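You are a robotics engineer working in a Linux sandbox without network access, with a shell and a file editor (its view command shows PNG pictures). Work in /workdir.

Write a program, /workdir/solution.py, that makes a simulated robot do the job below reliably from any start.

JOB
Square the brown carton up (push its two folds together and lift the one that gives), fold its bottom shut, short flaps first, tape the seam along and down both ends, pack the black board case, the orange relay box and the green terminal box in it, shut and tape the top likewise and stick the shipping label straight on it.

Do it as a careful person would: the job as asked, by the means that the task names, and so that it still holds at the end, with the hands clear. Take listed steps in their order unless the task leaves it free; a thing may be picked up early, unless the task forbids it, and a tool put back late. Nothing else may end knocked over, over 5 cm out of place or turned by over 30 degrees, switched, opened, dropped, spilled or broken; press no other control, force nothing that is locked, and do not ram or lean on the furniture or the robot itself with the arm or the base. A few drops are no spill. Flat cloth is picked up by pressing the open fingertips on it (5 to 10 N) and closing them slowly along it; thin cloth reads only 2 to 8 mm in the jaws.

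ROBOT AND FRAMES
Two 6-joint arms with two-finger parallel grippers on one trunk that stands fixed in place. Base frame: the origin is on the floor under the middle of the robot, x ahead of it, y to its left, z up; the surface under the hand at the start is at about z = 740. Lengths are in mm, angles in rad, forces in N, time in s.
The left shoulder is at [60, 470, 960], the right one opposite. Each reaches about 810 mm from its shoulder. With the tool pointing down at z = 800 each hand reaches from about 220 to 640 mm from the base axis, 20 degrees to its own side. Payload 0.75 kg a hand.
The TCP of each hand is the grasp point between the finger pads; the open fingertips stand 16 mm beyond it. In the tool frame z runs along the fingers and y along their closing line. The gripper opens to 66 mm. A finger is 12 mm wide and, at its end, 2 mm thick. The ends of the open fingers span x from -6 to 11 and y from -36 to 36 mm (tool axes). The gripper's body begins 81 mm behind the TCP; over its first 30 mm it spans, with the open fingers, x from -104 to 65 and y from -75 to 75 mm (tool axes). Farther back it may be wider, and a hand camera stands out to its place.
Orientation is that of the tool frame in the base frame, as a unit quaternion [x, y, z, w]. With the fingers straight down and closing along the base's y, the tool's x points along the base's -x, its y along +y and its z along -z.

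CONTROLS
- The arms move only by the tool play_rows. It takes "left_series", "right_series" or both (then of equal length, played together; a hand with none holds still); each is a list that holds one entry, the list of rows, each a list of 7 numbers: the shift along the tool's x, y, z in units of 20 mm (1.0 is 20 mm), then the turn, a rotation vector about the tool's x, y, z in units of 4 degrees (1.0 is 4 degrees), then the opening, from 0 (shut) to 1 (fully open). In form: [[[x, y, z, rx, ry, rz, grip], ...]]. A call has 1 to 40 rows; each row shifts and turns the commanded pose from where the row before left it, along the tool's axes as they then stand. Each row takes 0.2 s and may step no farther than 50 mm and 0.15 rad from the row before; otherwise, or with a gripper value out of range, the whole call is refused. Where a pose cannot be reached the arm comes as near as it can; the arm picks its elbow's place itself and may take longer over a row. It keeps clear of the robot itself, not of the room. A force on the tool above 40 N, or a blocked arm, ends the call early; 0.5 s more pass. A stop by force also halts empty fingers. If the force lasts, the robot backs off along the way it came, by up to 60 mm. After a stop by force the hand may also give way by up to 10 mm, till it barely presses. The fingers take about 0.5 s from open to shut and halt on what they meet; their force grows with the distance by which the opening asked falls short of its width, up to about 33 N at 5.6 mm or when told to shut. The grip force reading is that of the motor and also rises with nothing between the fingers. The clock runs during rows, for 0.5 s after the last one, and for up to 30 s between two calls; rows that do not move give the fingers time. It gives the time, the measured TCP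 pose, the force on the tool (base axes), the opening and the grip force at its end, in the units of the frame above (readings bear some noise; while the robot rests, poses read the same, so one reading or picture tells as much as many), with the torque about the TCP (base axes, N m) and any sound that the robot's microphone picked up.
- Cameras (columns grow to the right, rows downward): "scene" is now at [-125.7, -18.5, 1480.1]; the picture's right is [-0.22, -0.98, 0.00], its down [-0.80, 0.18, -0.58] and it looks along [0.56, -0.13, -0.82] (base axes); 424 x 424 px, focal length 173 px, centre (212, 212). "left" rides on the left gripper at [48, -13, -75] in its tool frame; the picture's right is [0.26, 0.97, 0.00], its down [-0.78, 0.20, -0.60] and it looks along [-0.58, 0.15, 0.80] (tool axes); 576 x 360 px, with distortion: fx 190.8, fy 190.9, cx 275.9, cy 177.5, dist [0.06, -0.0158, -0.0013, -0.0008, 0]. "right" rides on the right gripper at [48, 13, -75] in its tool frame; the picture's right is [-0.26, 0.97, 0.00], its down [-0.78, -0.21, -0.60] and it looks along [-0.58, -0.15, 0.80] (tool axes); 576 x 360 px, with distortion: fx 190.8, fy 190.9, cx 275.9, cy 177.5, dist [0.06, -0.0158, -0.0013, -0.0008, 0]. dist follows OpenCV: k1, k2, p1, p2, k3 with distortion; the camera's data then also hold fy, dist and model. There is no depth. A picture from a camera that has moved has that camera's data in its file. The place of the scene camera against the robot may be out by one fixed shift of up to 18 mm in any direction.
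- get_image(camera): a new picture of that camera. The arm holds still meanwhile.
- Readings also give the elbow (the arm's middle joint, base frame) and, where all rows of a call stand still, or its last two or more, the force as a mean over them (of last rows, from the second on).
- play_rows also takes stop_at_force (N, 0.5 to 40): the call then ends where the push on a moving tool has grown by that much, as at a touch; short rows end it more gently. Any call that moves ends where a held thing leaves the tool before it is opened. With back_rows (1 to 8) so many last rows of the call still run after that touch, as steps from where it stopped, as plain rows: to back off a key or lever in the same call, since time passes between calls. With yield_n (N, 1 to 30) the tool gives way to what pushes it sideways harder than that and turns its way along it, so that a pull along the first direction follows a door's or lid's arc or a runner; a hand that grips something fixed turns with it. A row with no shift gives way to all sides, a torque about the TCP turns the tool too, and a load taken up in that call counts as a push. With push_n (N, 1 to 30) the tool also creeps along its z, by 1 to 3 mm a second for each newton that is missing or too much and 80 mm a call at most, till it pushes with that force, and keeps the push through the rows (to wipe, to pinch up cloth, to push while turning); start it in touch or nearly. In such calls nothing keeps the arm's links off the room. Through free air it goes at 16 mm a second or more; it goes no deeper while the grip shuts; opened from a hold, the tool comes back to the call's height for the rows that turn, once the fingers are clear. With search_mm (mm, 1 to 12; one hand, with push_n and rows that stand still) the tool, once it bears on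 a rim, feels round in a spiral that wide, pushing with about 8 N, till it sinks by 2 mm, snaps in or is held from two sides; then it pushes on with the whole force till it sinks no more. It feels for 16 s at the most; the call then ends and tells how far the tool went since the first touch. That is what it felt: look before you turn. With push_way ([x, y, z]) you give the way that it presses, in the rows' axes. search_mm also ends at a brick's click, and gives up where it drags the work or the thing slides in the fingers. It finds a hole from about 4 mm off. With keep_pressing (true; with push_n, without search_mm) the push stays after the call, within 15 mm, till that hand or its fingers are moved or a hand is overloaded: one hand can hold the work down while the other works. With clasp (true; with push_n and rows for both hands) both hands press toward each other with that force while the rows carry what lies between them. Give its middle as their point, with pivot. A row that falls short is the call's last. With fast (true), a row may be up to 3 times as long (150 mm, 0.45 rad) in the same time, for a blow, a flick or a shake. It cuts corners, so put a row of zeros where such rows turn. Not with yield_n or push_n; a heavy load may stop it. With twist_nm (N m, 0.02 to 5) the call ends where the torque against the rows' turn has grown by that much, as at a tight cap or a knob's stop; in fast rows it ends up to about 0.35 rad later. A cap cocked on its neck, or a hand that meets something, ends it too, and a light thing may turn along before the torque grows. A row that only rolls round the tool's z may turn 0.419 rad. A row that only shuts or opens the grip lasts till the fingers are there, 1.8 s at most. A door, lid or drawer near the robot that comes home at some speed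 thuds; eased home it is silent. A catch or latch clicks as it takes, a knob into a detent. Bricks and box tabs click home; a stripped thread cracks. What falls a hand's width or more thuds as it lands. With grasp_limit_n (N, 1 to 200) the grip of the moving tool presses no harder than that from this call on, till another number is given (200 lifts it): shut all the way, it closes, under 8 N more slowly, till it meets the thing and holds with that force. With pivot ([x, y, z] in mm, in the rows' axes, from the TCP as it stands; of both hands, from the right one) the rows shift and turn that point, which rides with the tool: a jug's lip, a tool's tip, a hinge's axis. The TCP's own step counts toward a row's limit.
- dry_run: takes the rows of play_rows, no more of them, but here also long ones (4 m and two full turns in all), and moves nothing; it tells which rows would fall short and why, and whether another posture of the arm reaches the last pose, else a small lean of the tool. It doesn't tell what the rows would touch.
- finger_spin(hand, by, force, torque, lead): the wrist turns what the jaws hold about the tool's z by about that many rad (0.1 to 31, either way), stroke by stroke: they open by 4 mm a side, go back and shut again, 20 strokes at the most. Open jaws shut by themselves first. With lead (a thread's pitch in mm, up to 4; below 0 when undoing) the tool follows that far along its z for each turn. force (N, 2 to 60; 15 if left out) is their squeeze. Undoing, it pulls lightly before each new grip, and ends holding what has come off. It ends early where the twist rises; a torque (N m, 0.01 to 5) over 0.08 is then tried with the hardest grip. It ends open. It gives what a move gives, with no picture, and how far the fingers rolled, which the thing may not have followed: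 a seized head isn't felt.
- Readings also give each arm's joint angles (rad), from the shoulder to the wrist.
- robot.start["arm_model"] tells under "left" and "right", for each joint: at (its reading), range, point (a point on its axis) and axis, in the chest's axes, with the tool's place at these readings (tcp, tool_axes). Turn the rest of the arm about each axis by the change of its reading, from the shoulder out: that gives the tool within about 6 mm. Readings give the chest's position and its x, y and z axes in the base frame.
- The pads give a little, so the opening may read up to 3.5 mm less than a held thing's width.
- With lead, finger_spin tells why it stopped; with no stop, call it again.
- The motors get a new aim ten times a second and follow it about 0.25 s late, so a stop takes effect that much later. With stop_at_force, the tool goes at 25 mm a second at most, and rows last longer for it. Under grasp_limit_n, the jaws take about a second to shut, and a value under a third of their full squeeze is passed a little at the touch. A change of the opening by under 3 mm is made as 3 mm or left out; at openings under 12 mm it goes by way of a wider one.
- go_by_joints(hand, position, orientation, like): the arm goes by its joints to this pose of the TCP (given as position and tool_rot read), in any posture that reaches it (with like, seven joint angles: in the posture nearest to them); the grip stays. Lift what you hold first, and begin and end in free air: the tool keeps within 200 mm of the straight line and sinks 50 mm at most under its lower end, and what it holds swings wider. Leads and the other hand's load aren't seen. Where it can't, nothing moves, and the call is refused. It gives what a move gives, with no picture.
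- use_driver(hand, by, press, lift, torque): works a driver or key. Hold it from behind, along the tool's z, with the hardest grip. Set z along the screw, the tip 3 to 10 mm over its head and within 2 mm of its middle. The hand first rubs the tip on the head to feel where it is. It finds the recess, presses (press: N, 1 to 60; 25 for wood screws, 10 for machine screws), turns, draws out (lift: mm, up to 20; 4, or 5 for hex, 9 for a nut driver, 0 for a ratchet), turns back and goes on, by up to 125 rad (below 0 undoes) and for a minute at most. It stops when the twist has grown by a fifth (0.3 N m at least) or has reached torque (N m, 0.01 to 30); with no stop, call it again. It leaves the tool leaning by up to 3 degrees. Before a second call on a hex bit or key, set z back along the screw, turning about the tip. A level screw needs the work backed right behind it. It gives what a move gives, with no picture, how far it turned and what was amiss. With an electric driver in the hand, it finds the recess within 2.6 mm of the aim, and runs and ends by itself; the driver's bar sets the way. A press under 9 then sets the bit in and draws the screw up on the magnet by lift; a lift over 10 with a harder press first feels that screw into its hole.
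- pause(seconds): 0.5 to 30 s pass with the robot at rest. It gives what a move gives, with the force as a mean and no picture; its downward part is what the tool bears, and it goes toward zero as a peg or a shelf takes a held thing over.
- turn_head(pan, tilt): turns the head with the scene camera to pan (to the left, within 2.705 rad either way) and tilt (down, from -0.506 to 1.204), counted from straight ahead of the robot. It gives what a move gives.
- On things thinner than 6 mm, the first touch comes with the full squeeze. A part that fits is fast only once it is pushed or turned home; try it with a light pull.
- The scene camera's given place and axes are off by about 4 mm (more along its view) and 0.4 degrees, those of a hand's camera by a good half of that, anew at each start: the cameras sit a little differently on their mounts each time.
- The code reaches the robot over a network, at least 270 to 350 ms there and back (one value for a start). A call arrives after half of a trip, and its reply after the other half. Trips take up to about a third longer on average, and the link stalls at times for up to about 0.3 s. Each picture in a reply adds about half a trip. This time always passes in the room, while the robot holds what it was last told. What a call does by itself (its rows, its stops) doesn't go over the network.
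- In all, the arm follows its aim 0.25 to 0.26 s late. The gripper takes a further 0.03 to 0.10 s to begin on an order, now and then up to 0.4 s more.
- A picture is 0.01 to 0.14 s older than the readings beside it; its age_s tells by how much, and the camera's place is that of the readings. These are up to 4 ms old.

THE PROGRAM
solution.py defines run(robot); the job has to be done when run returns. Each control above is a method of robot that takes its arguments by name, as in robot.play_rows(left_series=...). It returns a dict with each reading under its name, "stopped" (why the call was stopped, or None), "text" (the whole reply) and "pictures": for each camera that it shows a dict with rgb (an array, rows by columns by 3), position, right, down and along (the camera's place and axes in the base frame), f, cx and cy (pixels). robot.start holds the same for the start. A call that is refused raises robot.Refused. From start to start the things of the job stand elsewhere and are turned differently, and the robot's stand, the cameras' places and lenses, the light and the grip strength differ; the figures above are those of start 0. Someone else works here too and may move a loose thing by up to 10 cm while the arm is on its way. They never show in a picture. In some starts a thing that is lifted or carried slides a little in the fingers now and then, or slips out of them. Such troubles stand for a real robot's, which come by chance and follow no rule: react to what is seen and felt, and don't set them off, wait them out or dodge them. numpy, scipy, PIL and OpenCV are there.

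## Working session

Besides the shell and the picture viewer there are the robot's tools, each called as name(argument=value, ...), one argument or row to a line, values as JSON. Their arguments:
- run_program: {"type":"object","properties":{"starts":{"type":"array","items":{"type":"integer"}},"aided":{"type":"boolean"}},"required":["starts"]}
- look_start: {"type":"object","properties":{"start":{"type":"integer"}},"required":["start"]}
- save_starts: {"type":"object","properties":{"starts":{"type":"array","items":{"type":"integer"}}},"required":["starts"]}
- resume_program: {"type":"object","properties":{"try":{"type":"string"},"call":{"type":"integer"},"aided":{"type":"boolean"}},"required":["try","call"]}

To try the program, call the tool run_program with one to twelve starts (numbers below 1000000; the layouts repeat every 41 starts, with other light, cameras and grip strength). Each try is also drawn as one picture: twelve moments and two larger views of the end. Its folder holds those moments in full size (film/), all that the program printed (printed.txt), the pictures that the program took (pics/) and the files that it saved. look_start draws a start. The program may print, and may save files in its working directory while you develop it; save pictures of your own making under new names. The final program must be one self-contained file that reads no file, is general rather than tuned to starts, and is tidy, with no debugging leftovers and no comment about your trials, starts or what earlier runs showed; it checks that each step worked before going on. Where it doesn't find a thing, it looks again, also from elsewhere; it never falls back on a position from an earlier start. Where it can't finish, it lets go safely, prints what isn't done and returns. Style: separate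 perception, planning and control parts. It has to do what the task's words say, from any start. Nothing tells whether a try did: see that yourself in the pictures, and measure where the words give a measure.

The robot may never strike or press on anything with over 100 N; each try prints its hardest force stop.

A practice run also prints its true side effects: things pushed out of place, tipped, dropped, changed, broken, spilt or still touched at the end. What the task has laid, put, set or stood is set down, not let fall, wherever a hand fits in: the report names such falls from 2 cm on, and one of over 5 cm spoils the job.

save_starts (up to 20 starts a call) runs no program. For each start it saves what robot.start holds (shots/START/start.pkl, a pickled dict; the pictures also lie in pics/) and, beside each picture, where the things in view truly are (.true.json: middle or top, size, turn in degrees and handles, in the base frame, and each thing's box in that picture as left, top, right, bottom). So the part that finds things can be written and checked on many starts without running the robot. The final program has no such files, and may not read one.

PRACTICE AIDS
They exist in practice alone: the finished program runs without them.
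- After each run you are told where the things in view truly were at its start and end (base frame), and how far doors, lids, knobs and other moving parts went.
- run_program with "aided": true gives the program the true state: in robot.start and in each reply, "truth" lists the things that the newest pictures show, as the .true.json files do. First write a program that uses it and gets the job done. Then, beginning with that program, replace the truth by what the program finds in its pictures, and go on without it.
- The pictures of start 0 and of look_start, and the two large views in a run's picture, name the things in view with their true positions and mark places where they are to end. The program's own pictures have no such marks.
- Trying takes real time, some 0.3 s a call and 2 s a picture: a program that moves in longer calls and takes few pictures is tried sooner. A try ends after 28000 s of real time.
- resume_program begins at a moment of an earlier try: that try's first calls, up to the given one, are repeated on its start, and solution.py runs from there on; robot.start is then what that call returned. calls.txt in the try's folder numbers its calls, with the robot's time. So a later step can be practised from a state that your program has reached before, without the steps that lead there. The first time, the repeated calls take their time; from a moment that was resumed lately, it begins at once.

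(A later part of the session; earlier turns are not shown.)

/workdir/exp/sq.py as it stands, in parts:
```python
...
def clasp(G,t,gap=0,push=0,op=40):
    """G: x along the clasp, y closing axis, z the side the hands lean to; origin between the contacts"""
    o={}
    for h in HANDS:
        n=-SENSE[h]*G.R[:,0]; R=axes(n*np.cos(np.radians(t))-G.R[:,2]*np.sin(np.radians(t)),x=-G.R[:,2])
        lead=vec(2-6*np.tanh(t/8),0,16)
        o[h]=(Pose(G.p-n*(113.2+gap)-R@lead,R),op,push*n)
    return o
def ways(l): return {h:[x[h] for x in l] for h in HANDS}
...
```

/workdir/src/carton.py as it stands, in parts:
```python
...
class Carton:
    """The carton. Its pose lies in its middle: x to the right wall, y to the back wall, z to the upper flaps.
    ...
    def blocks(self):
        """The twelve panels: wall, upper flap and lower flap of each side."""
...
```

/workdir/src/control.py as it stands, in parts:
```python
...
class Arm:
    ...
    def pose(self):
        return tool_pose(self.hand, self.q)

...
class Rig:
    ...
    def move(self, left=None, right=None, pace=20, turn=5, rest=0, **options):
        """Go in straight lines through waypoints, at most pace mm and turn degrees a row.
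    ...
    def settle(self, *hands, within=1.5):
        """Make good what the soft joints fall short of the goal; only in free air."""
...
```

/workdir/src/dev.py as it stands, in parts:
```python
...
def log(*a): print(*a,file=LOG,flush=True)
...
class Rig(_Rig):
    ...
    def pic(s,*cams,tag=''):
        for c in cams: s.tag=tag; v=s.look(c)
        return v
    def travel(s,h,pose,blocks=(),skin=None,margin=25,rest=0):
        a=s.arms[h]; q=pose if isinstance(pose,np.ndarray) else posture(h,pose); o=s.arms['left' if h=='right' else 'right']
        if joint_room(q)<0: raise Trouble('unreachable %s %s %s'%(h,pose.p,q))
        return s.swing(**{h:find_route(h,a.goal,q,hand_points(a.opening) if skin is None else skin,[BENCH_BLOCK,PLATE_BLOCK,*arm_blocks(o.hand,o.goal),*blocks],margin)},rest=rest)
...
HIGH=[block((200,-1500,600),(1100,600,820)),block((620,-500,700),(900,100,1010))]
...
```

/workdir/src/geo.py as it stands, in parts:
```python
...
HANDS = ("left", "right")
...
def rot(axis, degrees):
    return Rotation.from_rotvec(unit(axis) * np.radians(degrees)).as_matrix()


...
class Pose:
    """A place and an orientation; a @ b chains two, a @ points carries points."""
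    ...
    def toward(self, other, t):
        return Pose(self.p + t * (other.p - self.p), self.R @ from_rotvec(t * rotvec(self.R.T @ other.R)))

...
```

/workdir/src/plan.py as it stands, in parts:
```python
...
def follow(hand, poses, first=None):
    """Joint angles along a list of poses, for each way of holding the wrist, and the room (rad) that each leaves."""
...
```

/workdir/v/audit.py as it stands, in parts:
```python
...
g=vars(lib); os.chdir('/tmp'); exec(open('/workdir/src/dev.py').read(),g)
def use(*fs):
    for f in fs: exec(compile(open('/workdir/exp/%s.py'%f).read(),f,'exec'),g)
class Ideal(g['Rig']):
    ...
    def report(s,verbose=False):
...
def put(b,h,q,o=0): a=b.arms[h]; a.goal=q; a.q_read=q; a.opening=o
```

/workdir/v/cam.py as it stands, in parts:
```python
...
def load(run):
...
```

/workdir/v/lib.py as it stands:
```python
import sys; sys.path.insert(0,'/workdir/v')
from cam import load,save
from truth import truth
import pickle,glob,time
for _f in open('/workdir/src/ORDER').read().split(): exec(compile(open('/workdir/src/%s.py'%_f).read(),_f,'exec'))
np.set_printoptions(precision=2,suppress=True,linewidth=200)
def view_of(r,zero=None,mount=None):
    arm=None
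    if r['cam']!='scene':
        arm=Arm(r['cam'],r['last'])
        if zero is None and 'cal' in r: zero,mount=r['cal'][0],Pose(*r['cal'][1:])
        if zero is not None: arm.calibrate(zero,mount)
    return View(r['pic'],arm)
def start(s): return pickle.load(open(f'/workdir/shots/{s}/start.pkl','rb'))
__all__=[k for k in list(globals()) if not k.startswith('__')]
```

```bash
cd /workdir && cat src/vision.py src/see.py src/plan.py
```

```text
# ---------------------------------------------------------------- perception: cameras and outlines
class View:
    """A picture and the camera that took it."""

    def __init__(self, picture, arm=None):
        self.rgb = cv2.GaussianBlur(np.asarray(picture["rgb"], np.float32), (0, 0), 0.7)
        self.focal = vec(picture["f"], picture.get("fy", picture["f"]))
        self.centre = vec(picture["cx"], picture["cy"])
        self.dist = np.array(picture.get("dist", np.zeros(5)), float)
        self.given = Pose(picture["position"], axes(picture["along"], x=np.array(picture["right"], float)))
        self.hand, self.pose = None, self.given
        if arm is not None:
            self.hand, self.q_read = arm.hand, arm.q_read
            self.on_tool = tool_pose(arm.hand, arm.q_read).inv() @ self.given
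            self.pose = self.calibrated(arm.zero, arm.mount)
        self.value = self.rgb.mean(2)
        self.warmth = self.rgb[..., 0] - self.rgb[..., 2]

    def calibrated(self, zero, mount):
        return tool_pose(self.hand, self.q_read + zero) @ self.on_tool @ mount

    def project(self, points, pose=None):
        pose = pose or self.pose
        c = (points - pose.p) @ pose.R
        depth = np.maximum(c[..., 2], 1e-3)
        x, y = c[..., 0] / depth, c[..., 1] / depth
        k1, k2, p1, p2, k3 = self.dist
        r2 = np.minimum(x * x + y * y, 4.2)
        gain = 1 + r2 * (k1 + r2 * (k2 + r2 * k3))
        bent = np.stack([x * gain + 2 * p1 * x * y + p2 * (r2 + 2 * x * x),
                         y * gain + p1 * (r2 + 2 * y * y) + 2 * p2 * x * y], -1)
        return np.clip(self.centre + self.focal * bent, -1e4, 1e4)

    def sample(self, image, uv):
        """The image at these pixels; nan outside the picture."""
        return ndimage.map_coordinates(image, [uv[..., 1], uv[..., 0]], order=1, cval=np.nan)

    def from_above(self, height, scale=2.0):
        """The picture as a map of the bench, right for what lies at that height; and each cell's place."""
        x, y = np.meshgrid(np.arange(150, 850, scale), np.arange(-850, 450, scale), indexing="ij")
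        places = np.stack([x, y, np.full_like(x, height)], -1)
        uv = self.project(places).astype(np.float32)
        return cv2.remap(self.rgb, uv[..., 0], uv[..., 1], cv2.INTER_LINEAR), places


def rays_hit(blocks, eye, points, limit=np.inf):
    """Whether the rays from the eye through the points meet a block (pose, half size); limit 1 is at the point."""
    hit = np.zeros(len(points), bool)
    for pose, half in blocks:
        origin, way = pose.inv() @ eye, (points - eye) @ pose.R
        way[np.abs(way) < 1e-9] = 1e-9
        a, b = (-half - origin) / way, (half - origin) / way
        enter, leave = np.minimum(a, b).max(1), np.maximum(a, b).min(1)
        hit |= (enter < leave) & (enter < limit) & (leave > 0)
    return hit


class Outline:
    """Points on the outline of a group of blocks as an eye sees it, each tied to its block."""

    def __init__(self, blocks, eye, spacing=6.0):
        found = []
        for index, (pose, half) in enumerate(blocks):
            origin = pose.inv() @ eye
            for a, side_b, side_c in itertools.product(range(3), (-1, 1), (-1, 1)):
                b, c = (a + 1) % 3, (a + 2) % 3
                sees_b, sees_c = side_b * origin[b] > half[b], side_c * origin[c] > half[c]
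                if half[a] < spacing or sees_b == sees_c:
                    continue
                count = int(2 * half[a] / spacing)
                local = np.zeros((count, 3))
                local[:, a] = half[a] * ((2 * np.arange(count) + 1) / count - 1)
                local[:, b], local[:, c] = side_b * half[b], side_c * half[c]
                out = np.cross(np.eye(3)[a], local - origin)
                out *= (np.sign(side_b * out[:, b] + side_c * out[:, c]) / np.linalg.norm(out, axis=1))[:, None]
                breadth = 2 * half[c if sees_b else b] * np.abs(out[:, c if sees_b else b])
                found.append(np.column_stack([np.full(count, index), local, pose @ local, out @ pose.R.T,
                                              np.tile(pose.R[:, a], (count, 1)), breadth, np.full(count, half[c if sees_b else b])]))
        found = np.vstack(found)
        points, out = found[:, 4:7], found[:, 7:10]
        distance = np.linalg.norm(points - eye, axis=1)[:, None]
        found = found[~rays_hit(blocks, eye, points + 0.3 * out) & ~rays_hit(blocks, eye, points + 0.02 * distance * out)]
        self.index, self.local, self.points = found[:, 0].astype(int), found[:, 1:4], found[:, 4:7]
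        self.out, self.along = found[:, 7:10], found[:, 10:13]
        self.rim = np.where(found[:, 14] < 4, found[:, 13], 0)      # how broad a board's cut edge shows beside it

    def moved(self, blocks):
        R, p = np.array([pose.R for pose, _ in blocks]), np.array([pose.p for pose, _ in blocks])
        return np.einsum("nij,nj->ni", R[self.index], self.local) + p[self.index]


def find_edges(view, pose, outline, reach):
    """Near each outline point, the place where brown card ends: pixels, normals, and which were found."""
    uv = view.project(outline.points, pose)
    tangent = view.project(outline.points + 0.5 * outline.along, pose) - uv
    normal = tangent[:, ::-1] * vec(-1, 1) / (np.linalg.norm(tangent, axis=1)[:, None] + 1e-9)
    normal *= np.sign(((view.project(outline.points + 0.5 * outline.out, pose) - uv) * normal).sum(1))[:, None]
    steps = np.arange(-reach - 3, reach + 3.01, 0.5)
    line = uv[:, None] + normal[:, None] * steps[None, :, None]
    warmth, value = view.sample(view.warmth, line), view.sample(view.value, line)
    fall = np.nan_to_num(warmth[:, :-4] - warmth[:, 4:], nan=-1)
    fall[:, :4] = fall[:, -4:] = -1
    n, i = np.arange(len(uv)), np.clip(fall.argmax(1), 1, fall.shape[1] - 4)
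    before, peak, after = fall[n, i - 1], fall[n, i], fall[n, i + 1]
    offset = steps[i + 2] + 0.25 * (before - after) / np.minimum(before - 2 * peak + after, -1e-6)
    inner, outer = np.maximum(i - 3, 0), i + 7
    found = ((peak > 12) & (before > 0) & (after > 0) & (warmth[n, inner] > 15) & (warmth[n, outer] < 8)
             & (value[n, outer] > 60) & ((outline.points - pose.p) @ pose.R[:, 2] > 20))
    return uv + normal * offset[:, None], normal, found


def fit_outline(views, model, guess, spread, cameras=None, reaches=(12, 8, 5, 3), start=None):
    """Fit model(parameters) -> blocks to the card's outline in the views.

    spread is how far each parameter may be off the guess. Gives the parameters, their uncertainty and, for each
    view, how many outline points agree."""
    cameras = cameras or (lambda _: [view.pose for view in views])
    x = np.zeros(len(guess)) if start is None else (start - guess) / spread
    for reach in reaches:
        blocks, matches = model(guess + x * spread), []
        for view, pose in zip(views, cameras(guess + x * spread)):
            outline = Outline(blocks, pose.p)
            uv, normal, found = find_edges(view, pose, outline, reach)
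            blur = view.focal[0] * outline.rim / np.linalg.norm(outline.points - pose.p, axis=1)
            matches.append((outline, uv, normal, found / (1 + 2 * blur)))

        def misses(x):
            blocks = model(guess + x * spread)
            return [((view.project(outline.moved(blocks), pose) - uv) * normal).sum(1) * weight
                    for view, pose, (outline, uv, normal, weight) in zip(views, cameras(guess + x * spread), matches)]

        scale = reach / 6
        for _ in range(4):
            miss = np.concatenate(misses(x))
            slopes = np.column_stack([np.concatenate(misses(x + 1e-3 * e)) - miss for e in np.eye(len(x))]) / 1e-3
            trust = 1 / (1 + (miss / scale) ** 2) / (1 + scale) ** 2
            information = slopes.T @ (trust[:, None] * slopes) + np.eye(len(x))
            x = x - np.linalg.solve(information, slopes.T @ (trust * miss) + x)
    agree = [int(((np.abs(miss) < weight) & (weight > 0)).sum()) for miss, (*_, weight) in zip(misses(x), matches)]
    return guess + x * spread, spread * np.sqrt(np.diag(np.linalg.inv(information))), agree
# ---------------------------------------------------------------- perception: the things on the bench
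ZERO_SPREAD = np.radians(vec(2, 2, 2, 4, 3, 3))
MOUNT_SPREAD = vec(2.3, 2.3, 4, 0.25, 0.25, 0.25)


def small_pose(x):
    return Pose(x[:3], from_rotvec(np.radians(x[3:])))


def card_score(rgb):
    """+1 for the colour of card, 0 for what is too dark to tell, -1 for other colours."""
    r, g, b = np.moveaxis(rgb + 1, -1, 0)
    card = (b / r > 0.36) & (b / r < 0.8) & (g / r > 0.68) & (g / r < 0.95)
    return np.where(rgb.max(-1) < 55, 0, np.where(card, 1, -1)).astype(np.float32)


def find_flat_carton(view):
    """x, y and turn of the flat carton, roughly; None if it isn't seen."""
    scale = 4.0
    rgb, places = view.from_above(BENCH + 10, scale)
    score, best = card_score(rgb), (0.0, None)
    centre = vec(score.shape[1], score.shape[0]) / 2
    for yaw in np.arange(-180, 0, 2.0):
        to_map = cv2.getRotationMatrix2D(tuple(centre), 90 + yaw, 1.0)
        turned = cv2.warpAffine(score, to_map, (score.shape[1], score.shape[1]), flags=cv2.WARP_INVERSE_MAP | cv2.INTER_LINEAR)
        mean = cv2.blur(turned, (int(370 / scale) | 1, int(246 / scale) | 1), borderType=cv2.BORDER_CONSTANT)
        _, top, _, spot = cv2.minMaxLoc(mean)
        if top > best[0]:
            column, row = to_map @ vec(*spot, 1)
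            middle = places[0, 0] + scale * vec(row, column, 0)
            best = (top, np.r_[(middle - 75 * rot(Z, yaw) @ X)[:2], yaw])
    return best[1] if best[0] > 0.6 else None


def calibrate_arms(views, flat, known=None):
    """Joint zeros and camera mounts of both arms, and the flat carton's place, from hand pictures of it."""
    guess = np.r_[flat, np.zeros(24)]
    spread = np.r_[15, 15, 3, ZERO_SPREAD, MOUNT_SPREAD, ZERO_SPREAD, MOUNT_SPREAD]
    part = lambda p, hand: (p[3:9], small_pose(p[9:15])) if hand == "left" else (p[15:21], small_pose(p[21:27]))
    cameras = lambda p: [view.calibrated(*part(p, view.hand)) for view in views]
    p, doubt, agree = fit_outline(views, lambda p: lying(*p[:3]).blocks(), guess, spread, cameras,
                                  (36, 28, 20, 14, 10, 6, 4, 3), known)
    return p, doubt, agree, {hand: part(p, hand) for hand in HANDS}
# ---------------------------------------------------------------- planning: room for the arms
def block(low, high):
    low, high = np.array(low, float), np.array(high, float)
    return Pose((low + high) / 2), (high - low) / 2


def _grid(*ranges):
    return np.array(list(itertools.product(*(np.linspace(*r) for r in ranges))))


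BENCH_BLOCK = block((200, -1500, 600), (1100, 600, BENCH))
PLATE_BLOCK = block((-200, -640, 770), (180, 640, 835))
FINGER_POINTS = np.vstack([_grid((-back, fore, 2), (0, thick, 2), (z, z, 1)) for z, back, fore, thick in
                           ((16, 4, 8, 2), (-4, 11, 15, 8), (-24, 18, 22, 14), (-45, 25, 30, 20), (-68, 25, 28, 24))])
PALM_POINTS = np.vstack([_grid((-20, 20, 2), (-75, 75, 7), (-81, -105, 2)), _grid((45, 68, 2), (-28, 28, 3), (-72, -95, 2)),
                         _grid((-104, -40, 3), (-25, 25, 2), (-90, -150, 3)), _grid((-32, 32, 2), (-32, 32, 2), (-130, -220, 4))])
CAMERA = {hand: Pose((48, 13 * s, -75), axes(vec(-0.58, -0.15 * s, 0.8), x=vec(-0.26 * s, 0.97, 0)))
          for hand, s in SENSE.items()}


def hand_points(opening, fingers=True):
    """Points on the hand's skin, in the tool frame."""
    finger = FINGER_POINTS + opening / 2 * Y
    return np.vstack([PALM_POINTS, finger, finger * vec(1, -1, 1)]) if fingers else PALM_POINTS


def arm_points(hand, q, skin):
    """Points on the hand, given in the tool frame, and along the forearm; and the girth of each."""
    elbow, wrist, tool = arm_chain(hand, q)
    forearm = elbow + np.linspace(0, 1, 7)[:, None] * (wrist - elbow)
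    return np.vstack([tool @ skin, forearm]), np.r_[np.zeros(len(skin)), np.full(7, 38.0)]


def distances(points, blocks):
    """How far each point is from the nearest block; below zero inside one."""
    R, p, half = (np.array(part) for part in zip(*((pose.R, pose.p, half) for pose, half in blocks)))
    beyond = np.abs((points[None] - p[:, None]) @ R) - half[:, None]
    return (np.linalg.norm(np.maximum(beyond, 0), axis=2) + np.minimum(beyond.max(2), 0)).min(0)


def arm_blocks(hand, q):
    """Blocks that hold a whole arm."""
    elbow, wrist, tool = arm_chain(hand, q)
    blocks = [(tool @ pose, half) for pose, half in (block((-25, -58, -81), (30, 58, 16)), block((-20, -75, -105), (68, 75, -72)),
                                                     block((-104, -32, -225), (32, 32, -90)))]
    for a, b in ((SHOULDER[hand], elbow), (elbow, wrist)):
        blocks.append((Pose((a + b) / 2, axes(b - a, x=vec(0.6, 0.7, 0.1))), vec(38, 38, np.linalg.norm(b - a) / 2 + 20)))
    return blocks


def clearance(hand, q, skin, blocks):
    points, girth = arm_points(hand, q, skin)
    return (distances(points, blocks) - girth).min()


def find_route(hand, start, end, skin, blocks, margin=25.0):
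    """Joint angles to go through from start to end, clear of the blocks; nearer only close to either end."""
    near = [min(margin, clearance(hand, q, skin, blocks) - 3) for q in (start, end)]
    ends = [tool_pose(hand, q).p for q in (start, end)]

    def clear(a, b):
        count = int(np.abs((b - a) * JOINT_PACE).max() * 1.5) + 2
        for t in np.random.default_rng(0).permutation(np.linspace(0, 1, count)):
            q = a + t * (b - a)
            place = tool_pose(hand, q).p
            need = min(margin, *(least + 0.1 * np.linalg.norm(place - p) for least, p in zip(near, ends)))
            if clearance(hand, q, skin, blocks) < need:
                return False
        return True

    if clear(start, end):
        return [end]
    random = np.random.default_rng(1)

    def nearby(q):
        for _ in range(30):
            pose = tool_pose(hand, q + random.normal(size=6) * random.uniform(0, 0.3)).backed(random.uniform(0, 100))
            via = solve_arm(hand, pose.shifted(random.uniform(0, 200) * Z), q)
            if joint_room(via) > 0.1:
                return via
        return q

    cost = lambda way: sum(np.linalg.norm((b - a) * JOINT_PACE) for a, b in zip([start] + way, way))
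    ways = [[nearby(start + random.uniform() * (end - start)), end] for _ in range(80)]
    ways += [[nearby(start), nearby(end), end] for _ in range(300)]
    for way in sorted(ways, key=cost):
        if all(clear(a, b) for a, b in zip([start] + way, way)):
            return way
    raise Trouble("no clear way for the %s arm" % hand)


def usable(q, room=0.1):
    return joint_room(q) > room and q[4] > room + 0.05


def posture(hand, pose):
    """The joint angles for a pose with the wrist bent the usual way, or None."""
    q = solve_arm(hand, pose)
    if q is not None and q[4] < 0:
        q[3:] = wrap(q[3] + np.pi, 2 * np.pi), -q[4], wrap(q[5] + np.pi, 2 * np.pi)
    return q


def finger_blocks(tool, opening=OPEN):
    return [(tool @ Pose((2, side * (opening / 2 + 12), -36)), vec(22, 12, 52)) for side in (-1, 1)]


def in_sight(hand, tool, points, opening=OPEN):
    """Which points a hand's camera sees past its own fingers."""
    camera = tool @ CAMERA[hand]
    c = camera.inv() @ points
    framed = (np.abs(c[:, 0]) < 1.2 * c[:, 2]) & (np.abs(c[:, 1]) < 0.8 * c[:, 2])
    return framed & ~rays_hit(finger_blocks(tool, opening), camera.p, points, 1)


def calibration_postures(hand, start, blank, obstacles, count=8):
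    """Postures from which the flat carton tells most about the joints' zeros and the camera's mount."""
    rim = blank @ np.array([(s, v, 5) for s in np.linspace(-110, 260, 7) for v in (-124, 124)]
                           + [(s, v, 5) for s in (-110, 260) for v in (-80, -27, 27, 80)])
    across = np.array([blank.R[:, 1]] * 14 + [blank.R[:, 0]] * 8)
    random, options = np.random.default_rng(2), []
    for _ in range(6000):
        eye = blank @ vec(75, 0, 0) + random.uniform((-220, -300, 170), (150, 420, 380))
        sight = blank @ vec(75, 0, 0) + random.normal(size=3) * vec(50, 50, 0) - eye
        tool = Pose(eye, axes(sight, x=random.normal(size=3))) @ CAMERA[hand].inv()
        q = posture(hand, tool)
        if not usable(q, 0.25) or abs(q[3]) > 2 or abs(q[5]) > 2.5:
            continue
        seen = in_sight(hand, tool, rim)
        if seen.sum() < 13 or clearance(hand, q, hand_points(OPEN), obstacles) < 50:
            continue

        def bearings(x):
            c = (tool_pose(hand, q + x[:6] * ZERO_SPREAD) @ CAMERA[hand] @ small_pose(x[6:] * MOUNT_SPREAD)).inv() @ (
                rim[seen] + np.array([0 * across[seen], across[seen]]))
            return 190 * c[..., :2] / c[..., 2:]

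        at, beside = bearings(np.zeros(12))
        normal = (beside - at) / np.linalg.norm(beside - at, axis=1)[:, None]
        slopes = np.column_stack([((bearings(1e-3 * e)[0] - at) * normal).sum(1) for e in np.eye(12)]) / 1e-3
        options.append((q, slopes.T @ slopes))
        if len(options) == 150:
            break
    if len(options) < count:
        raise Trouble("the %s hand cannot look at the carton" % hand)
    information, chosen = np.eye(12), []
    for _ in range(count):
        q, gain = options.pop(int(np.argmax([np.linalg.slogdet(information + gain)[1] for _, gain in options])))
        information = information + gain
        chosen.append(q)
    tour = [start]
    while chosen:
        tour.append(chosen.pop(int(np.argmin([np.abs((q - tour[-1]) * JOINT_PACE).max() for q in chosen]))))
    return tour[1:]


def follow(hand, poses, first=None):
    """Joint angles along a list of poses, for each way of holding the wrist, and the room (rad) that each leaves."""
    fine = [poses[0]] + [a.toward(b, share) for a, b in zip(poses, poses[1:])
                         for count in [int(max(a.gap(b)[0] / 40, a.gap(b)[1] / 8)) + 1]
                         for share in np.arange(1, count + 1) / count]
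    options = []
    for near in [first] if first is not None else (vec(0, 0, 0, 0, 1, 0), vec(0, 0, 0, np.pi, -1, np.pi)):
        path = [solve_arm(hand, fine[0], near)]
        if path[0] is not None and first is None:
            if path[0][4] * near[4] < 0:
                path[0][3:] = path[0][3] + np.pi, -path[0][4], path[0][5] + np.pi
            path[0][[3, 5]] = wrap(path[0][[3, 5]], 2 * np.pi)
        for pose in fine[1:]:
            if path[-1] is not None:
                path.append(solve_arm(hand, pose, path[-1]))
        room = min(map(joint_room, path))
        if room > 0:
            room = min(room, min(abs(q[4]) for q in path) - 0.1)
        options.append((room, path))
    return max(options, key=lambda option: option[0])


def viewpoint(hand, start, points, eye, blocks, opening=OPEN, skin=None):
    """A posture, clear of the blocks, whose camera shows the points from near that eye; None if there is none."""
    random, best = np.random.default_rng(3), (np.inf, None)
    skin = hand_points(opening) if skin is None else skin
    for spread in np.linspace(0, 110, 1500):
        offset = random.normal(size=3) * spread
        sight = unit(points.mean(0) - eye - offset) + random.normal(size=3) * 0.25
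        tool = Pose(eye + offset, axes(sight, x=random.normal(size=3))) @ CAMERA[hand].inv()
        q = posture(hand, tool)
        if not usable(q, 0.15):
            continue
        cost = np.linalg.norm(offset) + 2 * np.abs((q - start) * JOINT_PACE).max()
        if cost < best[0]:
            cost += 400 * (1 - in_sight(hand, tool, points, opening).mean())
            if cost < best[0] and clearance(hand, q, skin, blocks) > 30:
                best = (cost, q)
    return best[1]
```

```bash
cd /workdir && ./lgg 85 044 | tail -50; cat v/dry.py; cat v/show.py; ls v; ls runs | tail -8; du -sh runs
```

```text
22:07:12
runs/044_start17
#85 R(397 -593 788) e(-1 -1 -1)1 F(-5 6 1)    [-54. -19.1 -6.5] [3.1 0.6]
[ -39.8 48.1 91.1 -142.1 -91.1 -62.4]
#86 R(396 -592 807) e(-2 -0 -2)2 F(7 -7 -12)    [-54. -18. -7.3] [6.4 0.3]
#88 R(521 -450 1003) e(-1 2 2)1 F(-7 3 -2) |carton (312 -193 864) y-65 t90    [-58.6 -15.2 -9.7] [7.4 0.4]  [145.6 -0.6 -8.4]
#89 R(521 -444 1001) e(-1 1 0)1 F(2 -0 -12) 
#90 R(522 -446 1003) e(1 -0 2)0 F(10 -3 -8) 
#91 R(521 -446 1003) e(-0 -0 2)0 F(2 -0 0) 
#92 R(521 -444 1001) e(-1 2 0)0 F(-5 1 -2) 
#94 L(342 -110 929) e(-9 -5 -2)1 F(-8 14 23) R(514 -426 999) e(-1 5 -1)3 F(2 -5 1) g22.4 heard: rip    [-58.9 -15.4 -9.6] [7.5 5.1]  [128.7 -1.1 -24.9]
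#95 L(343 -110 929) e(-9 -5 -1)1 F(-8 14 24) R(513 -426 972) e(-2 5 -2)3 F(3 -5 2) g22.4 heard: rip    [-59.8 -15.4 -8.7] [7.9 5.9]  [128.6 -0.6 -54.6]
#96 L(343 -110 929) e(-9 -5 -1)1 F(-7 13 24) R(513 -425 944) e(-1 6 -3)2 F(2 -7 2) g22.4    [-59.8 -15.4 -9. ] [7.7 6.1]  [128.6 -0.6 -82.6]
#97 L(343 -111 930) e(-9 -5 -1)1 F(-3 5 25) R(471 -332 1119) e(14 -25 -10)7 F(10 2 -4) heard: snap 
#98 L(343 -111 930) e(-9 -5 -1)1 F(-4 6 25) R(458 -306 1125) e(1 1 -4)1 F(3 -1 -10)    [-61. -15.7 -8.3] [11.3 2.2]  [105.2 14. 17.1]  grip [-61. -15.7 -8.3] [11.3 2.2] roller [105.2 14. 17.1]
#99 L(343 -110 929) e(-9 -5 -1)1 F(-3 4 24) R(458 -307 1115) e(1 0 -4)4 F(1 0 6) heard: rip    [-59.3 -15.4 -9.1] [11.6 0.5]  [93. 1.2 13.5]
#100 L(343 -110 929) e(-9 -5 -1)1 F(-4 6 24) R(458 -306 1104) e(-1 7 -8)3 F(1 2 3) heard: rip    [-59.9 -15.5 -8.8] [12.1 0.1]  [66.2 0.6 13.6]
#101 L(343 -110 929) e(-9 -5 -1)1 F(-3 5 26) R(416 -220 1104) e(-3 7 -7)3 F(-4 -6 -1) heard: rip, rip, rip    [-60.3 -15.8 -7.8] [12.3 0.6]  [-27.4 0.3 12.3]
#104 L(345 -95 939) e(-2 0 -2)0 F(5 -11 -1) |carton (308 -186 864) y-67 t90 
#105 L(328 -56 982) e(-2 1 -2)0 F(6 -12 -2) 
carton [ 378. -155.4 864. ] [ -0. 0. -67.] 88.2 [90.3 90. 90.3 90. ] [-1.3 -0. 1.1 0. ]
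#106 L(327 -55 982) e(-2 2 -2)1 F(5 -11 -0) 
#107 L(399 -35 957) e(-2 0 -2)0 F(-10 8 1) 
#108 L(402 -35 959) e(1 0 0)0 F(-12 9 0) 
#109 L(402 -35 930) e(1 -0 1)0 F(2 -2 4) 
#110 L(403 -37 928) e(2 -2 -0)1 F(-4 4 18) 
#111 L(402 -38 929) e(1 -3 0)1 F(2 -1 20) R(378 -132 1106) e(-1 3 -5)1 F(-2 -9 2) |carton (307 -181 867) y-68 t90 heard: rip, rip    [-60. -16.4 -6.7] [11.8 0. ]  [-112.8 1.6 12.1]
#112 L(402 -38 927) e(1 -3 -1)1 F(-1 1 20) R(292 63 1097) e(23 -59 69)25 F(0 -13 -4) |carton (308 -185 864) y-68 t90 
#113 L(402 -38 928) e(1 -3 -1)1 F(-1 -0 20) R(267 123 1033) e(-2 1 4)4 F(-0 -16 -3)    [-60.1 -18.4 -2.1] [11.3 -0.3]  [-150.8 5.8 -18.4]
#114 R(269 123 1027) e(0 0 -2)0 F(-2 2 -1) 
#115 R(269 123 1025) e(-0 0 -3)1 F(0 7 -11) 
#116 R(270 123 1032) e(1 1 3)0 F(0 17 -9)    [-59.7 -18.8 -2.2] [11. 0.]  [-140.8 7.6 -8.2]
#118 L(406 -33 927) e(5 2 -2)1 F(-2 1 20) R(274 106 1026) e(6 -3 2)2 F(-2 13 -7) g22.4 BT=2 heard: rip    [-59.3 -18.3 -2.9] [10.6 -3. ]  [-125.8 0.8 -16.4]
#119 L(406 -33 927) e(5 2 -2)1 F(-2 1 20) R(276 106 1002) e(8 -3 1)2 F(-3 3 1) g22.4 heard: rip    [-59. -18.8 -3.1] [10.8 -3.8]  [-126.2 3. -41.3]
#120 L(407 -34 928) e(6 1 -1)1 F(-2 2 20) R(277 105 972) e(9 -4 -1)2 F(-3 -1 0) g22.4    [-58.9 -18.2 -3. ] [10.7 -3.9]  [-125.8 3.8 -71.3]
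#122 L(403 -36 928) e(2 -1 -1)1 F(2 -0 20) R(278 92 1008) e(3 -1 -1)0 F(1 15 -9) g22.4    [-58.7 -17.8 -3.3] [11.3 -3.9]  [-144.1 1.9 -65.5]
#123 L(403 -36 928) e(2 -1 -1)1 F(1 -0 20) R(296 45 1066) e(1 1 0)2 F(1 16 -8) g22.1 heard: snap    [-60. -17. -3.7] [13.1 -2.5]  [-245.5 7.4 -47.8]
#125 R(347 -75 1184) e(0 0 -2)1 F(3 11 -2) g22.1 
#126 L(404 -23 936) e(-1 -0 -1)0 F(8 -8 -5) 
#127 L(422 24 968) e(-0 -1 -0)0 F(13 -11 -3) 
    ~~~~^^^^^^^^^^^
  File "<string>", line 79, in tape
  File "solution.py", line 355, in move
    raise Trouble("the %s arm cannot reach %s" % (hand, pose.p.round()))
<run_path>.Trouble: the right arm cannot reach [ 470. -367. 1174.]
# dry.py : run solution.py offline, on the recorded prefix, then with an ideal fake robot
import sys,os,re
os.chdir('/tmp'); src=open('/workdir/solution.py').read(); g={}
exec(compile(src,'solution.py','exec'),g)
np=g['np']; m=re.search(r"Replay\(robot,'(.*)',(\d+)\)",src)
class Fake:
    Refused=RuntimeError
    def __getattr__(s,name):
        def f(**kw):
            b=g['_b']; r={k:v for k,v in b.last.items() if k!='pictures'}; r['stopped']=None; r['text']=''
            for h,a in b.arms.items():
                q=a.goal-a.zero; P=g['tool_pose'](h,q); r[h+'_joint angles']=np.insert(q,2,0); r[h+'_position']=P.p; r[h+'_tool_rot']=g['Rotation'].from_matrix(P.R).as_quat()
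            if name=='get_image': r['pictures']=R.start['pictures']
            return r
        return f
init=g['Rig'].__init__
def hook(s,r): g['_b']=s; init(s,r)
g['Rig'].__init__=hook
if 'inhand' in src or 1: g['DRY']=True
R=g['Replay'](Fake(),m.group(1),int(m.group(2)))
try: g['_run'](R)
finally:
    L=open('/tmp/log.txt').read().split('\n'); i=[k for k,l in enumerate(L) if l.startswith('#%s '%m.group(2))]
    print('\n'.join(l[:110] for l in L[i[0] if i else 0:] if not l.startswith('#') or len(sys.argv)>1)); print(L[-2][:100])
import sys,pickle,glob,numpy as np,cv2
# show.py run cols scale [indices]
sys.path.insert(0,'/workdir/v')
from cam import load
run=sys.argv[1]; rec=load(run); cols=int(sys.argv[2]); sc=float(sys.argv[3])
idx=range(len(rec))
if len(sys.argv)>4:
    idx=[]
    for a in sys.argv[4:]:
        if ':' in a: x,y=a.split(':'); idx+=list(range(len(rec)))[slice(int(x) if x else None,int(y) if y else None)]
        elif a.lstrip('-').isdigit(): idx.append(int(a)%len(rec))
        else: idx+=[i for i,r in enumerate(rec) if a in r['tag'] or a==r['cam']]
W,H=int(576*sc),int(360*sc); ims=[]
for i in idx:
    r=rec[i]; p=r['pic']; im=p['rgb']
    if isinstance(im,bytes): im=cv2.imdecode(np.frombuffer(im,np.uint8),1)
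    if r['cam']=='scene':
        d=np.array([400,-150,850.])-p['position']; z=d@p['along']; u=p['cx']+p['f']*(d@p['right'])/z; v=p['cy']+p['f']*(d@p['down'])/z
        k=W/(p['f']*1000/z); M=np.array([[k,0,W/2-k*u],[0,k,H/2-k*v]]); im=cv2.warpAffine(im,M,(W,H),flags=cv2.INTER_CUBIC)
    else:
        im=cv2.resize(im[::-1,::-1] if p['down'][2]>-.3 else im,(W,H),interpolation=cv2.INTER_CUBIC if sc>1 else cv2.INTER_AREA)
    im=np.ascontiguousarray(im); cv2.putText(im,f"{i} #{r['n']} {r['cam'][0]} {r['tag']}",(4,14),0,.5,(255,255,0),1,cv2.LINE_AA); ims.append(im)
while len(ims)%cols: ims.append(np.zeros((H,W,3),np.uint8))
cv2.imwrite('v/a.png',np.vstack([np.hstack(ims[i:i+cols]) for i in range(0,len(ims),cols)])[:,:,::-1]); print(run,len(rec))
a.png
a1.py
a2.py
a3.py
a4.py
audit.py
b.png
c2.py
c3.py
c4.py
c5.py
cal_016_start17.pkl
cal_016_start34.pkl
cam.py
dry.py
fit0.py
fit1.py
kin_fit.py
lay.py
lib.py
mont.py
show.py
t10.py
t11.py
t12.py
t13.py
t14.py
t15.py
t4.py
t5.py
t6.py
t7.py
t8.py
t9.py
top.py
track.py
track2.py
track3.py
truth.py
zoom.py
037_start17
038_start17
039_start17
040_start17
041_start17
042_start17
043_start17
044_start17
1009M	runs
```

```bash
cd /workdir && cat v/audit.py; cat v/a3.py; cat v/lay.py; python3 - <<'E'
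import json
t=json.load(open('shots/17/pics/000_scene.true.json')) if 0 else None
import glob
f=glob.glob('shots/17/**/*scene*.true.json',recursive=True); print(f)
for x in json.load(open(f[0])) if isinstance(json.load(open(f[0])),list) else json.load(open(f[0]))['things']:
    if 'flap' not in x['name'] and 'wall' not in x['name']: print(x)
E
```

```text
"""kinematic audit: ideal robot, reports tight postures"""
import sys,os; sys.path.insert(0,'/workdir/v')
from lib import *
import lib, traceback
g=vars(lib); os.chdir('/tmp'); exec(open('/workdir/src/dev.py').read(),g)
def use(*fs):
    for f in fs: exec(compile(open('/workdir/exp/%s.py'%f).read(),f,'exec'),g)
class Ideal(g['Rig']):
    def __init__(s):
        class R: start=start(17); n=0; call=0
        super().__init__(R); s.rows=[]; s.line=0
    def play(s,paths,rest=0,**k):
        fr=[f for f in traceback.extract_stack() if f.filename not in('control','plan','<string>') and 'audit' not in f.filename][-1]; s.robot.n+=1
        for step in zip(*paths.values()):
            for h,(q,o,p) in zip(paths,step): a=s.arms[h]; a.goal=q; a.q_read=q-a.zero; a.opening=a.gap=o; a.push=p
            s.rows.append(((fr.filename[-8:],fr.lineno),set(paths),{h:(a.goal,a.opening) for h,a in s.arms.items()},sys._getframe(1).f_code.co_name))
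        return True
    def look(s,c): return None
    def call(s,*a,**k): return {}
    def report(s,verbose=False):
        out={}
        for where,hs,st,kind in s.rows:
            for h in hs:
                q,o=st[h]; w=arm_chain(h,q)[1]-SHOULDER[h]; oh='left' if h=='right' else 'right'
                v=vec(np.degrees(min((q-JOINT_LOW).min(),(JOINT_HIGH-q).min())),np.degrees(q[2]),np.degrees(abs(q[4])) if kind=='move' else 99,np.hypot(*w[:2]),clearance(h,q,hand_points(o),arm_blocks(oh,st[oh][0])),clearance(h,q,hand_points(o,False),[BENCH_BLOCK,PLATE_BLOCK]))
                out[where,h]=np.minimum(out.get((where,h),v),v)
        lim=vec(9,60,14,190,15,12); names='lim q3 q5 axis other bench'.split(); res=[]
        for (where,h),v in out.items():
            bad=' '.join('%s=%.0f'%(n,x) for n,x,l in zip(names,v,lim) if x<l or verbose)
            if bad: res.append('%s:%d%s %s'%(*where,h[0].upper(),bad))
        return res
g['DRY']=True
def put(b,h,q,o=0): a=b.arms[h]; a.goal=q; a.q_read=q; a.opening=o
from lib import *
def dense(op):
    g=lib._grid if False else None
import lib
G=lib._grid if hasattr(lib,'_grid') else _grid
palm=np.vstack([G((-20,20,3),(-75,75,9),(-81,-105,3)),G((45,68,3),(-28,28,3),(-72,-95,3)),G((-104,-40,5),(-25,25,3),(-90,-150,5)),G((-32,32,3),(-32,32,3),(-110,-220,12))])
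for up in ((0,0,-40,0),(-30,0,-40,0),(-40,0,-40,0),(-40,-40,-40,-40),(0,-40,0,-40),(-44,0,-44,-44)):
    c=Carton(Pose((0,0,740+49.6)),90,up,(90,)*4); B=c.blocks()
    for name,yaw in (('rail along',0),('rail across',90)):
      o=''
      for xo in (0,30,60):
        best=(-99,)
        for t,y,lean in itertools.product(range(-10,36,5),range(-10,41,5),(0,8,16) if yaw==0 else (0,)):
            R=rot(Z,yaw)@rot(Y,-lean)@rot(X,t)@axes(-Z,x=-Y)
            p=vec(xo,y,746.4+12) if yaw==0 else vec(-y,xo*.6,746.4+12)
            P=Pose(p-R@vec(2,0,16),R); f=FINGER_POINTS+33*Y
            d=distances(P@palm,B).min()
            if d>best[0]+.5: best=(round(d),t,y,lean)
        o+=' | x=%d %s'%(xo,best)
      print(up,name,o)
from lib import *
W=330; ims=[]
names=['black board case','orange relay box','green terminal box']
for s in range(40):
    T=truth(s); im=np.full((200,W,3),255,np.uint8); k=.27
    px=lambda p:(int((400-p[1])*k),int((860-p[0])*k))
    def rect(c,size,yaw,col,off=(0,0)):
        P=Pose((*c[:2],0),rot(Z,yaw)); cv2.fillPoly(im,[np.array([px(P@vec(off[0]+a*size[0]/2,off[1]+b*size[1]/2,0)) for a,b in((1,1),(1,-1),(-1,-1),(-1,1))])],col)
    for h in HANDS: cv2.circle(im,px(SHOULDER[h]),int(580*k),(200,200,200),1)
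    if 'brown carton' in T: t=T['brown carton']; rect(t['centre'],(370,248),t['yaw'],(90,140,190),(75,0))
    o=''
    for n,c in zip(names,((0,0,0),(0,120,255),(0,160,0))):
        if n in T: t=T[n]; rect(t['centre'],t['size'],t['yaw'],c); o+=' %d/%d'%tuple(np.hypot(*(vec(*t['centre'])-SHOULDER[h])[:2]) for h in HANDS)
    if 'label feeder' in T: t=T['label feeder']; rect(t['centre'],t['size'],t['yaw'],(150,150,150)); o+=' F%d'%np.hypot(*(vec(*t['centre'])-SHOULDER['left'])[:2])
    if 'blue tape gun' in T: t=T['blue tape gun']; rect(t['centre'],(125,22),t['yaw'],(255,0,0),(-94,-17)); rect(t['centre'],(112,112),t['yaw'],(255,120,0),(33,9)); rect(t['centre'],(60,30),t['yaw'],(255,120,0),(120,-45))
    cv2.line(im,px((230,0)),px((700,0)),(0,0,255),1); cv2.line(im,px((230,400)),px((230,-800)),(0,0,255),1)
    cv2.putText(im,str(s)+o,(2,12),0,.4,(0,0,0),1); cv2.rectangle(im,(0,0),(W-1,199),(0,0,0)); ims.append(im)
cv2.imwrite('a.png',np.vstack([np.hstack(ims[i:i+5]) for i in range(0,40,5)]))
['shots/17/pics/000_scene.true.json']
{'name': 'brown carton', 'centre': [425.0, -135.0, 742.0], 'size': [220.0, 96.0, 4.0], 'yaw': -90.0, 'tilt': 0, 'foot_top_z': [740.0, 743.0]}
{'name': 'black board case', 'centre': [479.0, 236.0, 753.0], 'size': [120.0, 54.0, 26.0], 'yaw': 173.0, 'tilt': 0, 'foot_top_z': [740.0, 766.0], 'box': [135, 190, 153, 214]}
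{'name': 'brown carton inside', 'top': [383.0, -135.0, 818.0], 'size': [208.0, 138.0], 'yaw': -90.0}
{'name': 'orange relay box', 'centre': [367.0, 69.0, 757.0], 'size': [82.0, 50.0, 34.0], 'yaw': 174.0, 'tilt': 0, 'foot_top_z': [740.0, 774.0], 'box': [173, 207, 187, 227]}
{'name': 'green terminal box', 'centre': [341.0, 196.0, 755.0], 'size': [72.0, 46.0, 30.0], 'yaw': 75.0, 'tilt': 0, 'foot_top_z': [740.0, 770.0], 'box': [140, 218, 161, 233]}
{'name': 'shipping label', 'centre': [535.0, 110.0, 815.0], 'size': [76.0, 114.0, 0.0], 'yaw': -90.0, 'tilt': 0, 'foot_top_z': [814.0, 816.0], 'box': [160, 177, 177, 191]}
{'name': 'label feeder', 'centre': [561.0, 110.0, 777.0], 'size': [120.0, 118.0, 75.0], 'yaw': -90.0, 'tilt': 0, 'foot_top_z': [740.0, 815.0], 'box': [156, 168, 184, 196]}
{'name': 'blue tape gun', 'centre': [449.0, -533.0, 769.0], 'size': [307.0, 125.0, 58.0], 'yaw': 5.0, 'tilt': 0, 'foot_top_z': [740.0, 798.0], 'handles': [[357.0, -558.0, 769.0]], 'box': [287, 161, 329, 215]}
```

```bash
cd /workdir && cat > exp/turn.py <<'E'
def turn_ways(c,end,sense,N=8,op=56,lean=30):
    """c bottom-up; end: upright pose (x to the right wall)"""
    G0=c.pose@Pose(R=rot(X,180))
    def at(u,up,push=N,gap=0):
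        a=np.radians(180*u); P=G0.toward(end@Pose(R=rot(X,180)),u)@Pose(R=rot(X,sense*180*u))
        P.p[2]=740+up+(124 if u<.5 else 49.6)*abs(np.cos(a))+78.2*np.sin(a)
        return clasp(P,lean*(2*u-1),gap,push,op)
    return at
def turn_over(b,c,end,sense=-1):
    at=turn_ways(c,end,sense); pre=at(0,0,0,30)
    for h in HANDS:
        room,path=follow(h,[pre[h][0]]+[at(u,15)[h][0] for u in np.linspace(0,1,13)]); log(h,room,np.degrees(path[0]),np.degrees(path[-1]))
        b.move(**{h:56}); b.travel(h,path[0],c.blocks()+HIGH,margin=20)
    b.settle(*HANDS); b.pic('left','right')
    b.move(**at(0,0,0),pace=6); b.move(**at(0,0)); b.move(**at(0,15),pace=6); b.pic('scene')
    for us in np.linspace(0,1,21)[1:].reshape(4,5): b.move(**ways([at(u,15) for u in us]),pace=10,turn=3); b.pic('scene')
    b.move(**at(1,0),pace=4); b.move(**at(1,0,0)); b.move(**at(1,0,0,30),pace=8); b.pic('scene','left','right')
E
cat > v/a5.py <<'E'
from audit import *
use('sq','turn')
for sense in (1,-1):
  for yaw in (-65,-75):
    b=Ideal(); put(b,'left',g['PARK']); put(b,'right',g['PARK'])
    c=Carton(Pose((380,-155,864),rot(Z,yaw)),90,(90,)*4); end=Pose((380,-155,790),rot(Z,yaw))
    g['log']=print
    try: g['turn_over'](b,c,end,sense); print(sense,yaw,b.report())
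    except Trouble as e: print(sense,yaw,e)
E
cd v && timeout 250 python3 a5.py
```

```text
left -0.4183622361877837 [ 61.   26.2 116.3 170.9  22.7   6.4] [  61.3   38.4  107.7  172.7   26.2 -175.3]
right 0.23229124465295725 [ 1.5 38.2 92.  52.7 86.6 44.5] [   5.3   44.    94.6   56.    79.5 -140.8]
1 -65 the left arm cannot reach [325. -36. 890.]
left 0.07074079826184176 [ 52.3  27.8 113.  132.3  26.8  32.6] [  54.    39.6  104.8  139.8   28.7 -154.3]
right 0.32564297626048866 [ -1.1  30.8 106.9  58.3  77.9  41.3] [   3.3   38.3  108.1   63.5   71.4 -145. ]
1 -75 ['turn:13L axis=138', 'turn:13R axis=138', 'turn:16L lim=4']
left 0.0235539350702747 [  61.    26.2  116.3   -9.1  -22.7 -173.6] [ 61.3  38.4 107.7  -7.3 -26.2   4.7]
right -0.041497053550056284 [   1.5   38.2   92.  -127.3  -86.6 -135.5] [   5.3   44.    94.6 -124.   -79.5   39.2]
-1 -65 the right arm cannot reach [ 433. -274.  896.]
left 0.29156157910255487 [  52.3   27.8  113.   -47.7  -26.8 -147.4] [ 54.   39.6 104.8 -40.2 -28.7  25.7]
right 0.09585749069334137 [  -1.1   30.8  106.9 -121.7  -77.9 -138.7] [   3.3   38.3  108.1 -116.5  -71.4   35. ]
-1 -75 ['turn:13L axis=138', 'turn:13R axis=138', 'turn:16R lim=5']
```

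```bash
cd /workdir && cat > v/a5.py <<'E'
from audit import *
use('sq','turn')
for sense in (1,-1):
  for yaw in (-65,-75):
    c=Carton(Pose((380,-155,864),rot(Z,yaw)),90,(90,)*4); end=Pose((380,-155,790),rot(Z,yaw))
    at=g['turn_ways'](c,end,sense)
    for h in HANDS:
        room,path=follow(h,[at(u,15)[h][0] for u in np.linspace(0,1,13)]); p=np.degrees(path); print(sense,yaw,h,'%.2f'%room,p.min(0).round(),p.max(0).round())
E
cd v && timeout 250 python3 a5.py
```

```text
1 -65 left -0.42 [  56.   27.  108.  153.   17. -175.] [ 66.  49. 114. 199.  69.   9.]
1 -65 right 0.23 [   1.   33.   81.   55.   79. -141.] [  5.  57. 102.  75. 106.  46.]
1 -75 left 0.07 [  48.   28.  104.  125.   22. -154.] [ 58.  50. 113. 171.  68.  42.]
1 -75 right 0.33 [  -1.   26.   96.   61.   71. -145.] [  3.  51. 116.  81.  99.  44.]
-1 -65 left 0.07 [  56.   27.  108.  -31.  -69. -171.] [ 67.  49. 113.  16. -17.   5.]
-1 -65 right -0.04 [   1.   35.   83. -126. -107. -134.] [   5.   56.  102. -106.  -79.   39.]
-1 -75 left 0.29 [  48.   29.  105.  -60.  -68. -138.] [ 58.  50. 112.  -8. -22.  26.]
-1 -75 right 0.10 [  -1.   28.   99. -120. -100. -136.] [  3.  51. 115. -99. -71.  35.]
```

```bash
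cd /workdir && cat > exp/turn.py <<'E'
def turn_ways(c,end,N=8,op=56,lean=32,roll={'left':20,'right':0},bias={'left':0,'right':15}):
    """c bottom-up; end: upright pose (x to the right wall)"""
    G0=c.pose@Pose(R=rot(X,180))
    def at(u,up,push=N,gap=0):
        a=np.radians(180*u); P=G0.toward(end@Pose(R=rot(X,180)),u)@Pose(R=rot(X,-180*u))
        P.p[2]=740+up+(124 if u<.5 else 49.6)*abs(np.cos(a))+78.2*np.sin(a)
        return {h:clasp(P@Pose(10*Z,rot(X,roll[h])),lean*(2*u-1)+bias[h]*np.sin(a),gap,push,op)[h] for h in HANDS}
    return at
def turn_over(b,c,end):
    at=turn_ways(c,end); pre=at(0,0,0,30)
    for h in HANDS:
        room,path=follow(h,[pre[h][0]]+[at(u,15)[h][0] for u in np.linspace(0,1,13)]); log(h,room,np.degrees(path[0]),np.degrees(path[-1]))
        b.move(**{h:56}); b.travel(h,path[0],c.blocks()+HIGH,margin=20)
    b.settle(*HANDS); b.pic('left','right')
    b.move(**at(0,0,0),pace=6); b.move(**at(0,0)); b.move(**at(0,15),pace=6); b.pic('scene')
    for us in np.linspace(0,1,21)[1:].reshape(4,5): b.move(**ways([at(u,15) for u in us]),pace=10,turn=3); b.pic('scene')
    b.move(**at(1,0),pace=4); b.move(**at(1,0,0)); b.move(**at(1,0,0,30),pace=8); b.pic('scene','left','right')
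E
cat > v/a5.py <<'E'
from audit import *
use('sq','turn')
for roll,bias in ((20,15),(-20,-15)):
  for yaw in (-60,-65,-75):
    c=Carton(Pose((380,-155,864),rot(Z,yaw)),90,(90,)*4); end=Pose((380,-155,790),rot(Z,yaw))
    at=g['turn_ways'](c,end,roll={'left':roll,'right':0},bias={'left':0,'right':bias})
    for h in HANDS:
        room,path=follow(h,[at(u,15)[h][0] for u in np.linspace(0,1,13)]); p=np.degrees(path); print(roll,yaw,h,'%.2f'%room,p.min(0).round(),p.max(0).round())
E
cd v && timeout 250 python3 a5.py
```

```text
20 -60 left -0.19 [  63.   28.  106. -186.   22.  -62.] [  74.   49.  114. -127.   69.  129.]
20 -60 right -0.06 [   0.   38.   80. -129. -109. -133.] [   7.   53.  106. -102.  -78.   43.]
20 -65 left -0.42 [  59.   28.  107. -199.   20.  -50.] [  70.   49.  113. -145.   69.  139.]
20 -65 right 0.01 [  -1.   35.   88. -126. -105. -134.] [  6.  51. 112. -98. -75.  41.]
20 -75 left -0.18 [ 51.  29. 107. 133.  18. -15.] [ 62.  50. 112. 185.  69. 162.]
20 -75 right 0.13 [  -2.   28.  103. -120.  -98. -136.] [  4.  47. 125. -89. -67.  37.]
-20 -60 left 0.25 [  58.   29.  107.  -33.  -69. -132.] [ 70.  49. 113.  23. -20.  40.]
-20 -60 right -0.24 [   2.   39.   67. -132. -119. -133.] [   8.   64.   92. -111.  -83.   43.]
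-20 -65 left 0.31 [  54.   30.  106.  -51.  -69. -119.] [ 66.  49. 113.  10. -24.  50.]
-20 -65 right -0.15 [   1.   35.   76. -130. -114. -134.] [   7.   61.  100. -109.  -79.   41.]
-20 -75 left 0.36 [  47.   33.  100.  -77.  -69. -103.] [ 57.  49. 112. -13. -32.  66.]
-20 -75 right -0.00 [  -1.   28.   92. -126. -105. -136.] [   4.   55.  113. -103.  -70.   37.]
```

```bash
cd /workdir && cat > v/a5.py <<'E'
from audit import *
use('sq','turn')
for roll,bias in itertools.product((-20,0,20),(15,28)):
  for yaw in (-60,-68):
    c=Carton(Pose((380,-155,864),rot(Z,yaw)),90,(90,)*4); end=Pose((380,-155,790),rot(Z,yaw))
    at=g['turn_ways'](c,end,roll={'left':-20,'right':roll},bias={'left':0,'right':bias})
    for h in HANDS[1:]:
        room,path=follow(h,[at(u,15)[h][0] for u in np.linspace(0,1,13)]); p=np.degrees(path); print(roll,bias,yaw,h,'%.2f'%room,p.min(0).round(),p.max(0).round())
E
cd v && timeout 250 python3 a5.py
```

```text
-20 15 -60 right -0.11 [   1.   38.   74. -134. -111. -112.] [   9.   51.  102. -105.  -82.   65.]
-20 15 -68 right 0.01 [  -1.   33.   87. -130. -104. -113.] [   6.   47.  113. -100.  -76.   63.]
-20 28 -60 right -0.08 [  -0.   32.   76. -134. -110. -112.] [  9.  51. 113. -97. -71.  65.]
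-20 28 -68 right 0.03 [  -1.   27.   89. -130. -103. -113.] [  6.  45. 123. -90. -66.  63.]
0 15 -60 right -0.06 [   0.   38.   80. -129. -109. -133.] [   7.   53.  106. -102.  -78.   43.]
0 15 -68 right 0.05 [  -1.   33.   93. -125. -102. -134.] [  5.  49. 116. -96. -72.  40.]
0 28 -60 right -0.06 [  -1.   32.   82. -129. -108. -133.] [  7.  51. 116. -92. -71.  43.]
0 28 -68 right 0.04 [  -2.   27.   94. -125. -103. -134.] [  5.  47. 126. -84. -65.  40.]
20 15 -60 right -0.05 [  -0.   35.   84. -122. -108. -156.] [  5.  56. 108. -98. -75.  18.]
20 15 -68 right 0.04 [  -1.   29.   96. -118. -103. -159.] [  4.  53. 119. -92. -69.  14.]
20 28 -60 right -0.08 [  -1.   34.   85. -121. -110. -156.] [  5.  55. 117. -87. -71.  18.]
20 28 -68 right -0.00 [  -1.   29.   97. -116. -105. -159.] [  4.  53. 127. -80. -66.  14.]
```

```bash
cd /workdir && sed -i 's/def turn_ways(c,end,N=8,op=56,lean=32,roll={.left.:20,.right.:0},bias={.left.:0,.right.:15})/def turn_ways(c,end,N=8,op=56,lean=32,roll={"left":20,"right":0},bias={"left":0,"right":0})/; s/Pose(R=rot(X,-180\*u))/Pose(R=rot(X,180*u))/' exp/turn.py && cat > v/a5.py <<'E'
from audit import *
use('sq','turn')
for yaw in (-58,-65,-75):
    c=Carton(Pose((380,-155,864),rot(Z,yaw)),90,(90,)*4); end=Pose((380,-155,790),rot(Z,yaw))
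    at=g['turn_ways'](c,end)
    for h in HANDS:
        room,path=follow(h,[at(u,15)[h][0] for u in np.linspace(0,1,13)]); p=np.degrees(path); print(yaw,h,'%.2f'%room,p.min(0).round(),p.max(0).round())
E
cd v && timeout 250 python3 a5.py
```

```text
-58 left 0.35 [ 62.  31. 105.  -4. -69. -55.] [ 74.  49. 113.  59. -26. 114.]
-58 right 0.13 [   3.   38.   66.   50.   85. -137.] [  8.  63.  92.  72. 113.  48.]
-65 left 0.26 [ 56.  29. 107. -21. -69. -41.] [ 69.  49. 113.  36. -21. 130.]
-65 right 0.21 [   1.   33.   78.   54.   79. -139.] [  6.  58. 102.  75. 107.  46.]
-75 left 0.17 [ 49.  29. 106. -45. -68. -18.] [ 60.  50. 113.   3. -18. 165.]
-75 right 0.31 [  -1.   27.   94.   59.   70. -143.] [  4.  52. 115.  82.  99.  44.]
```

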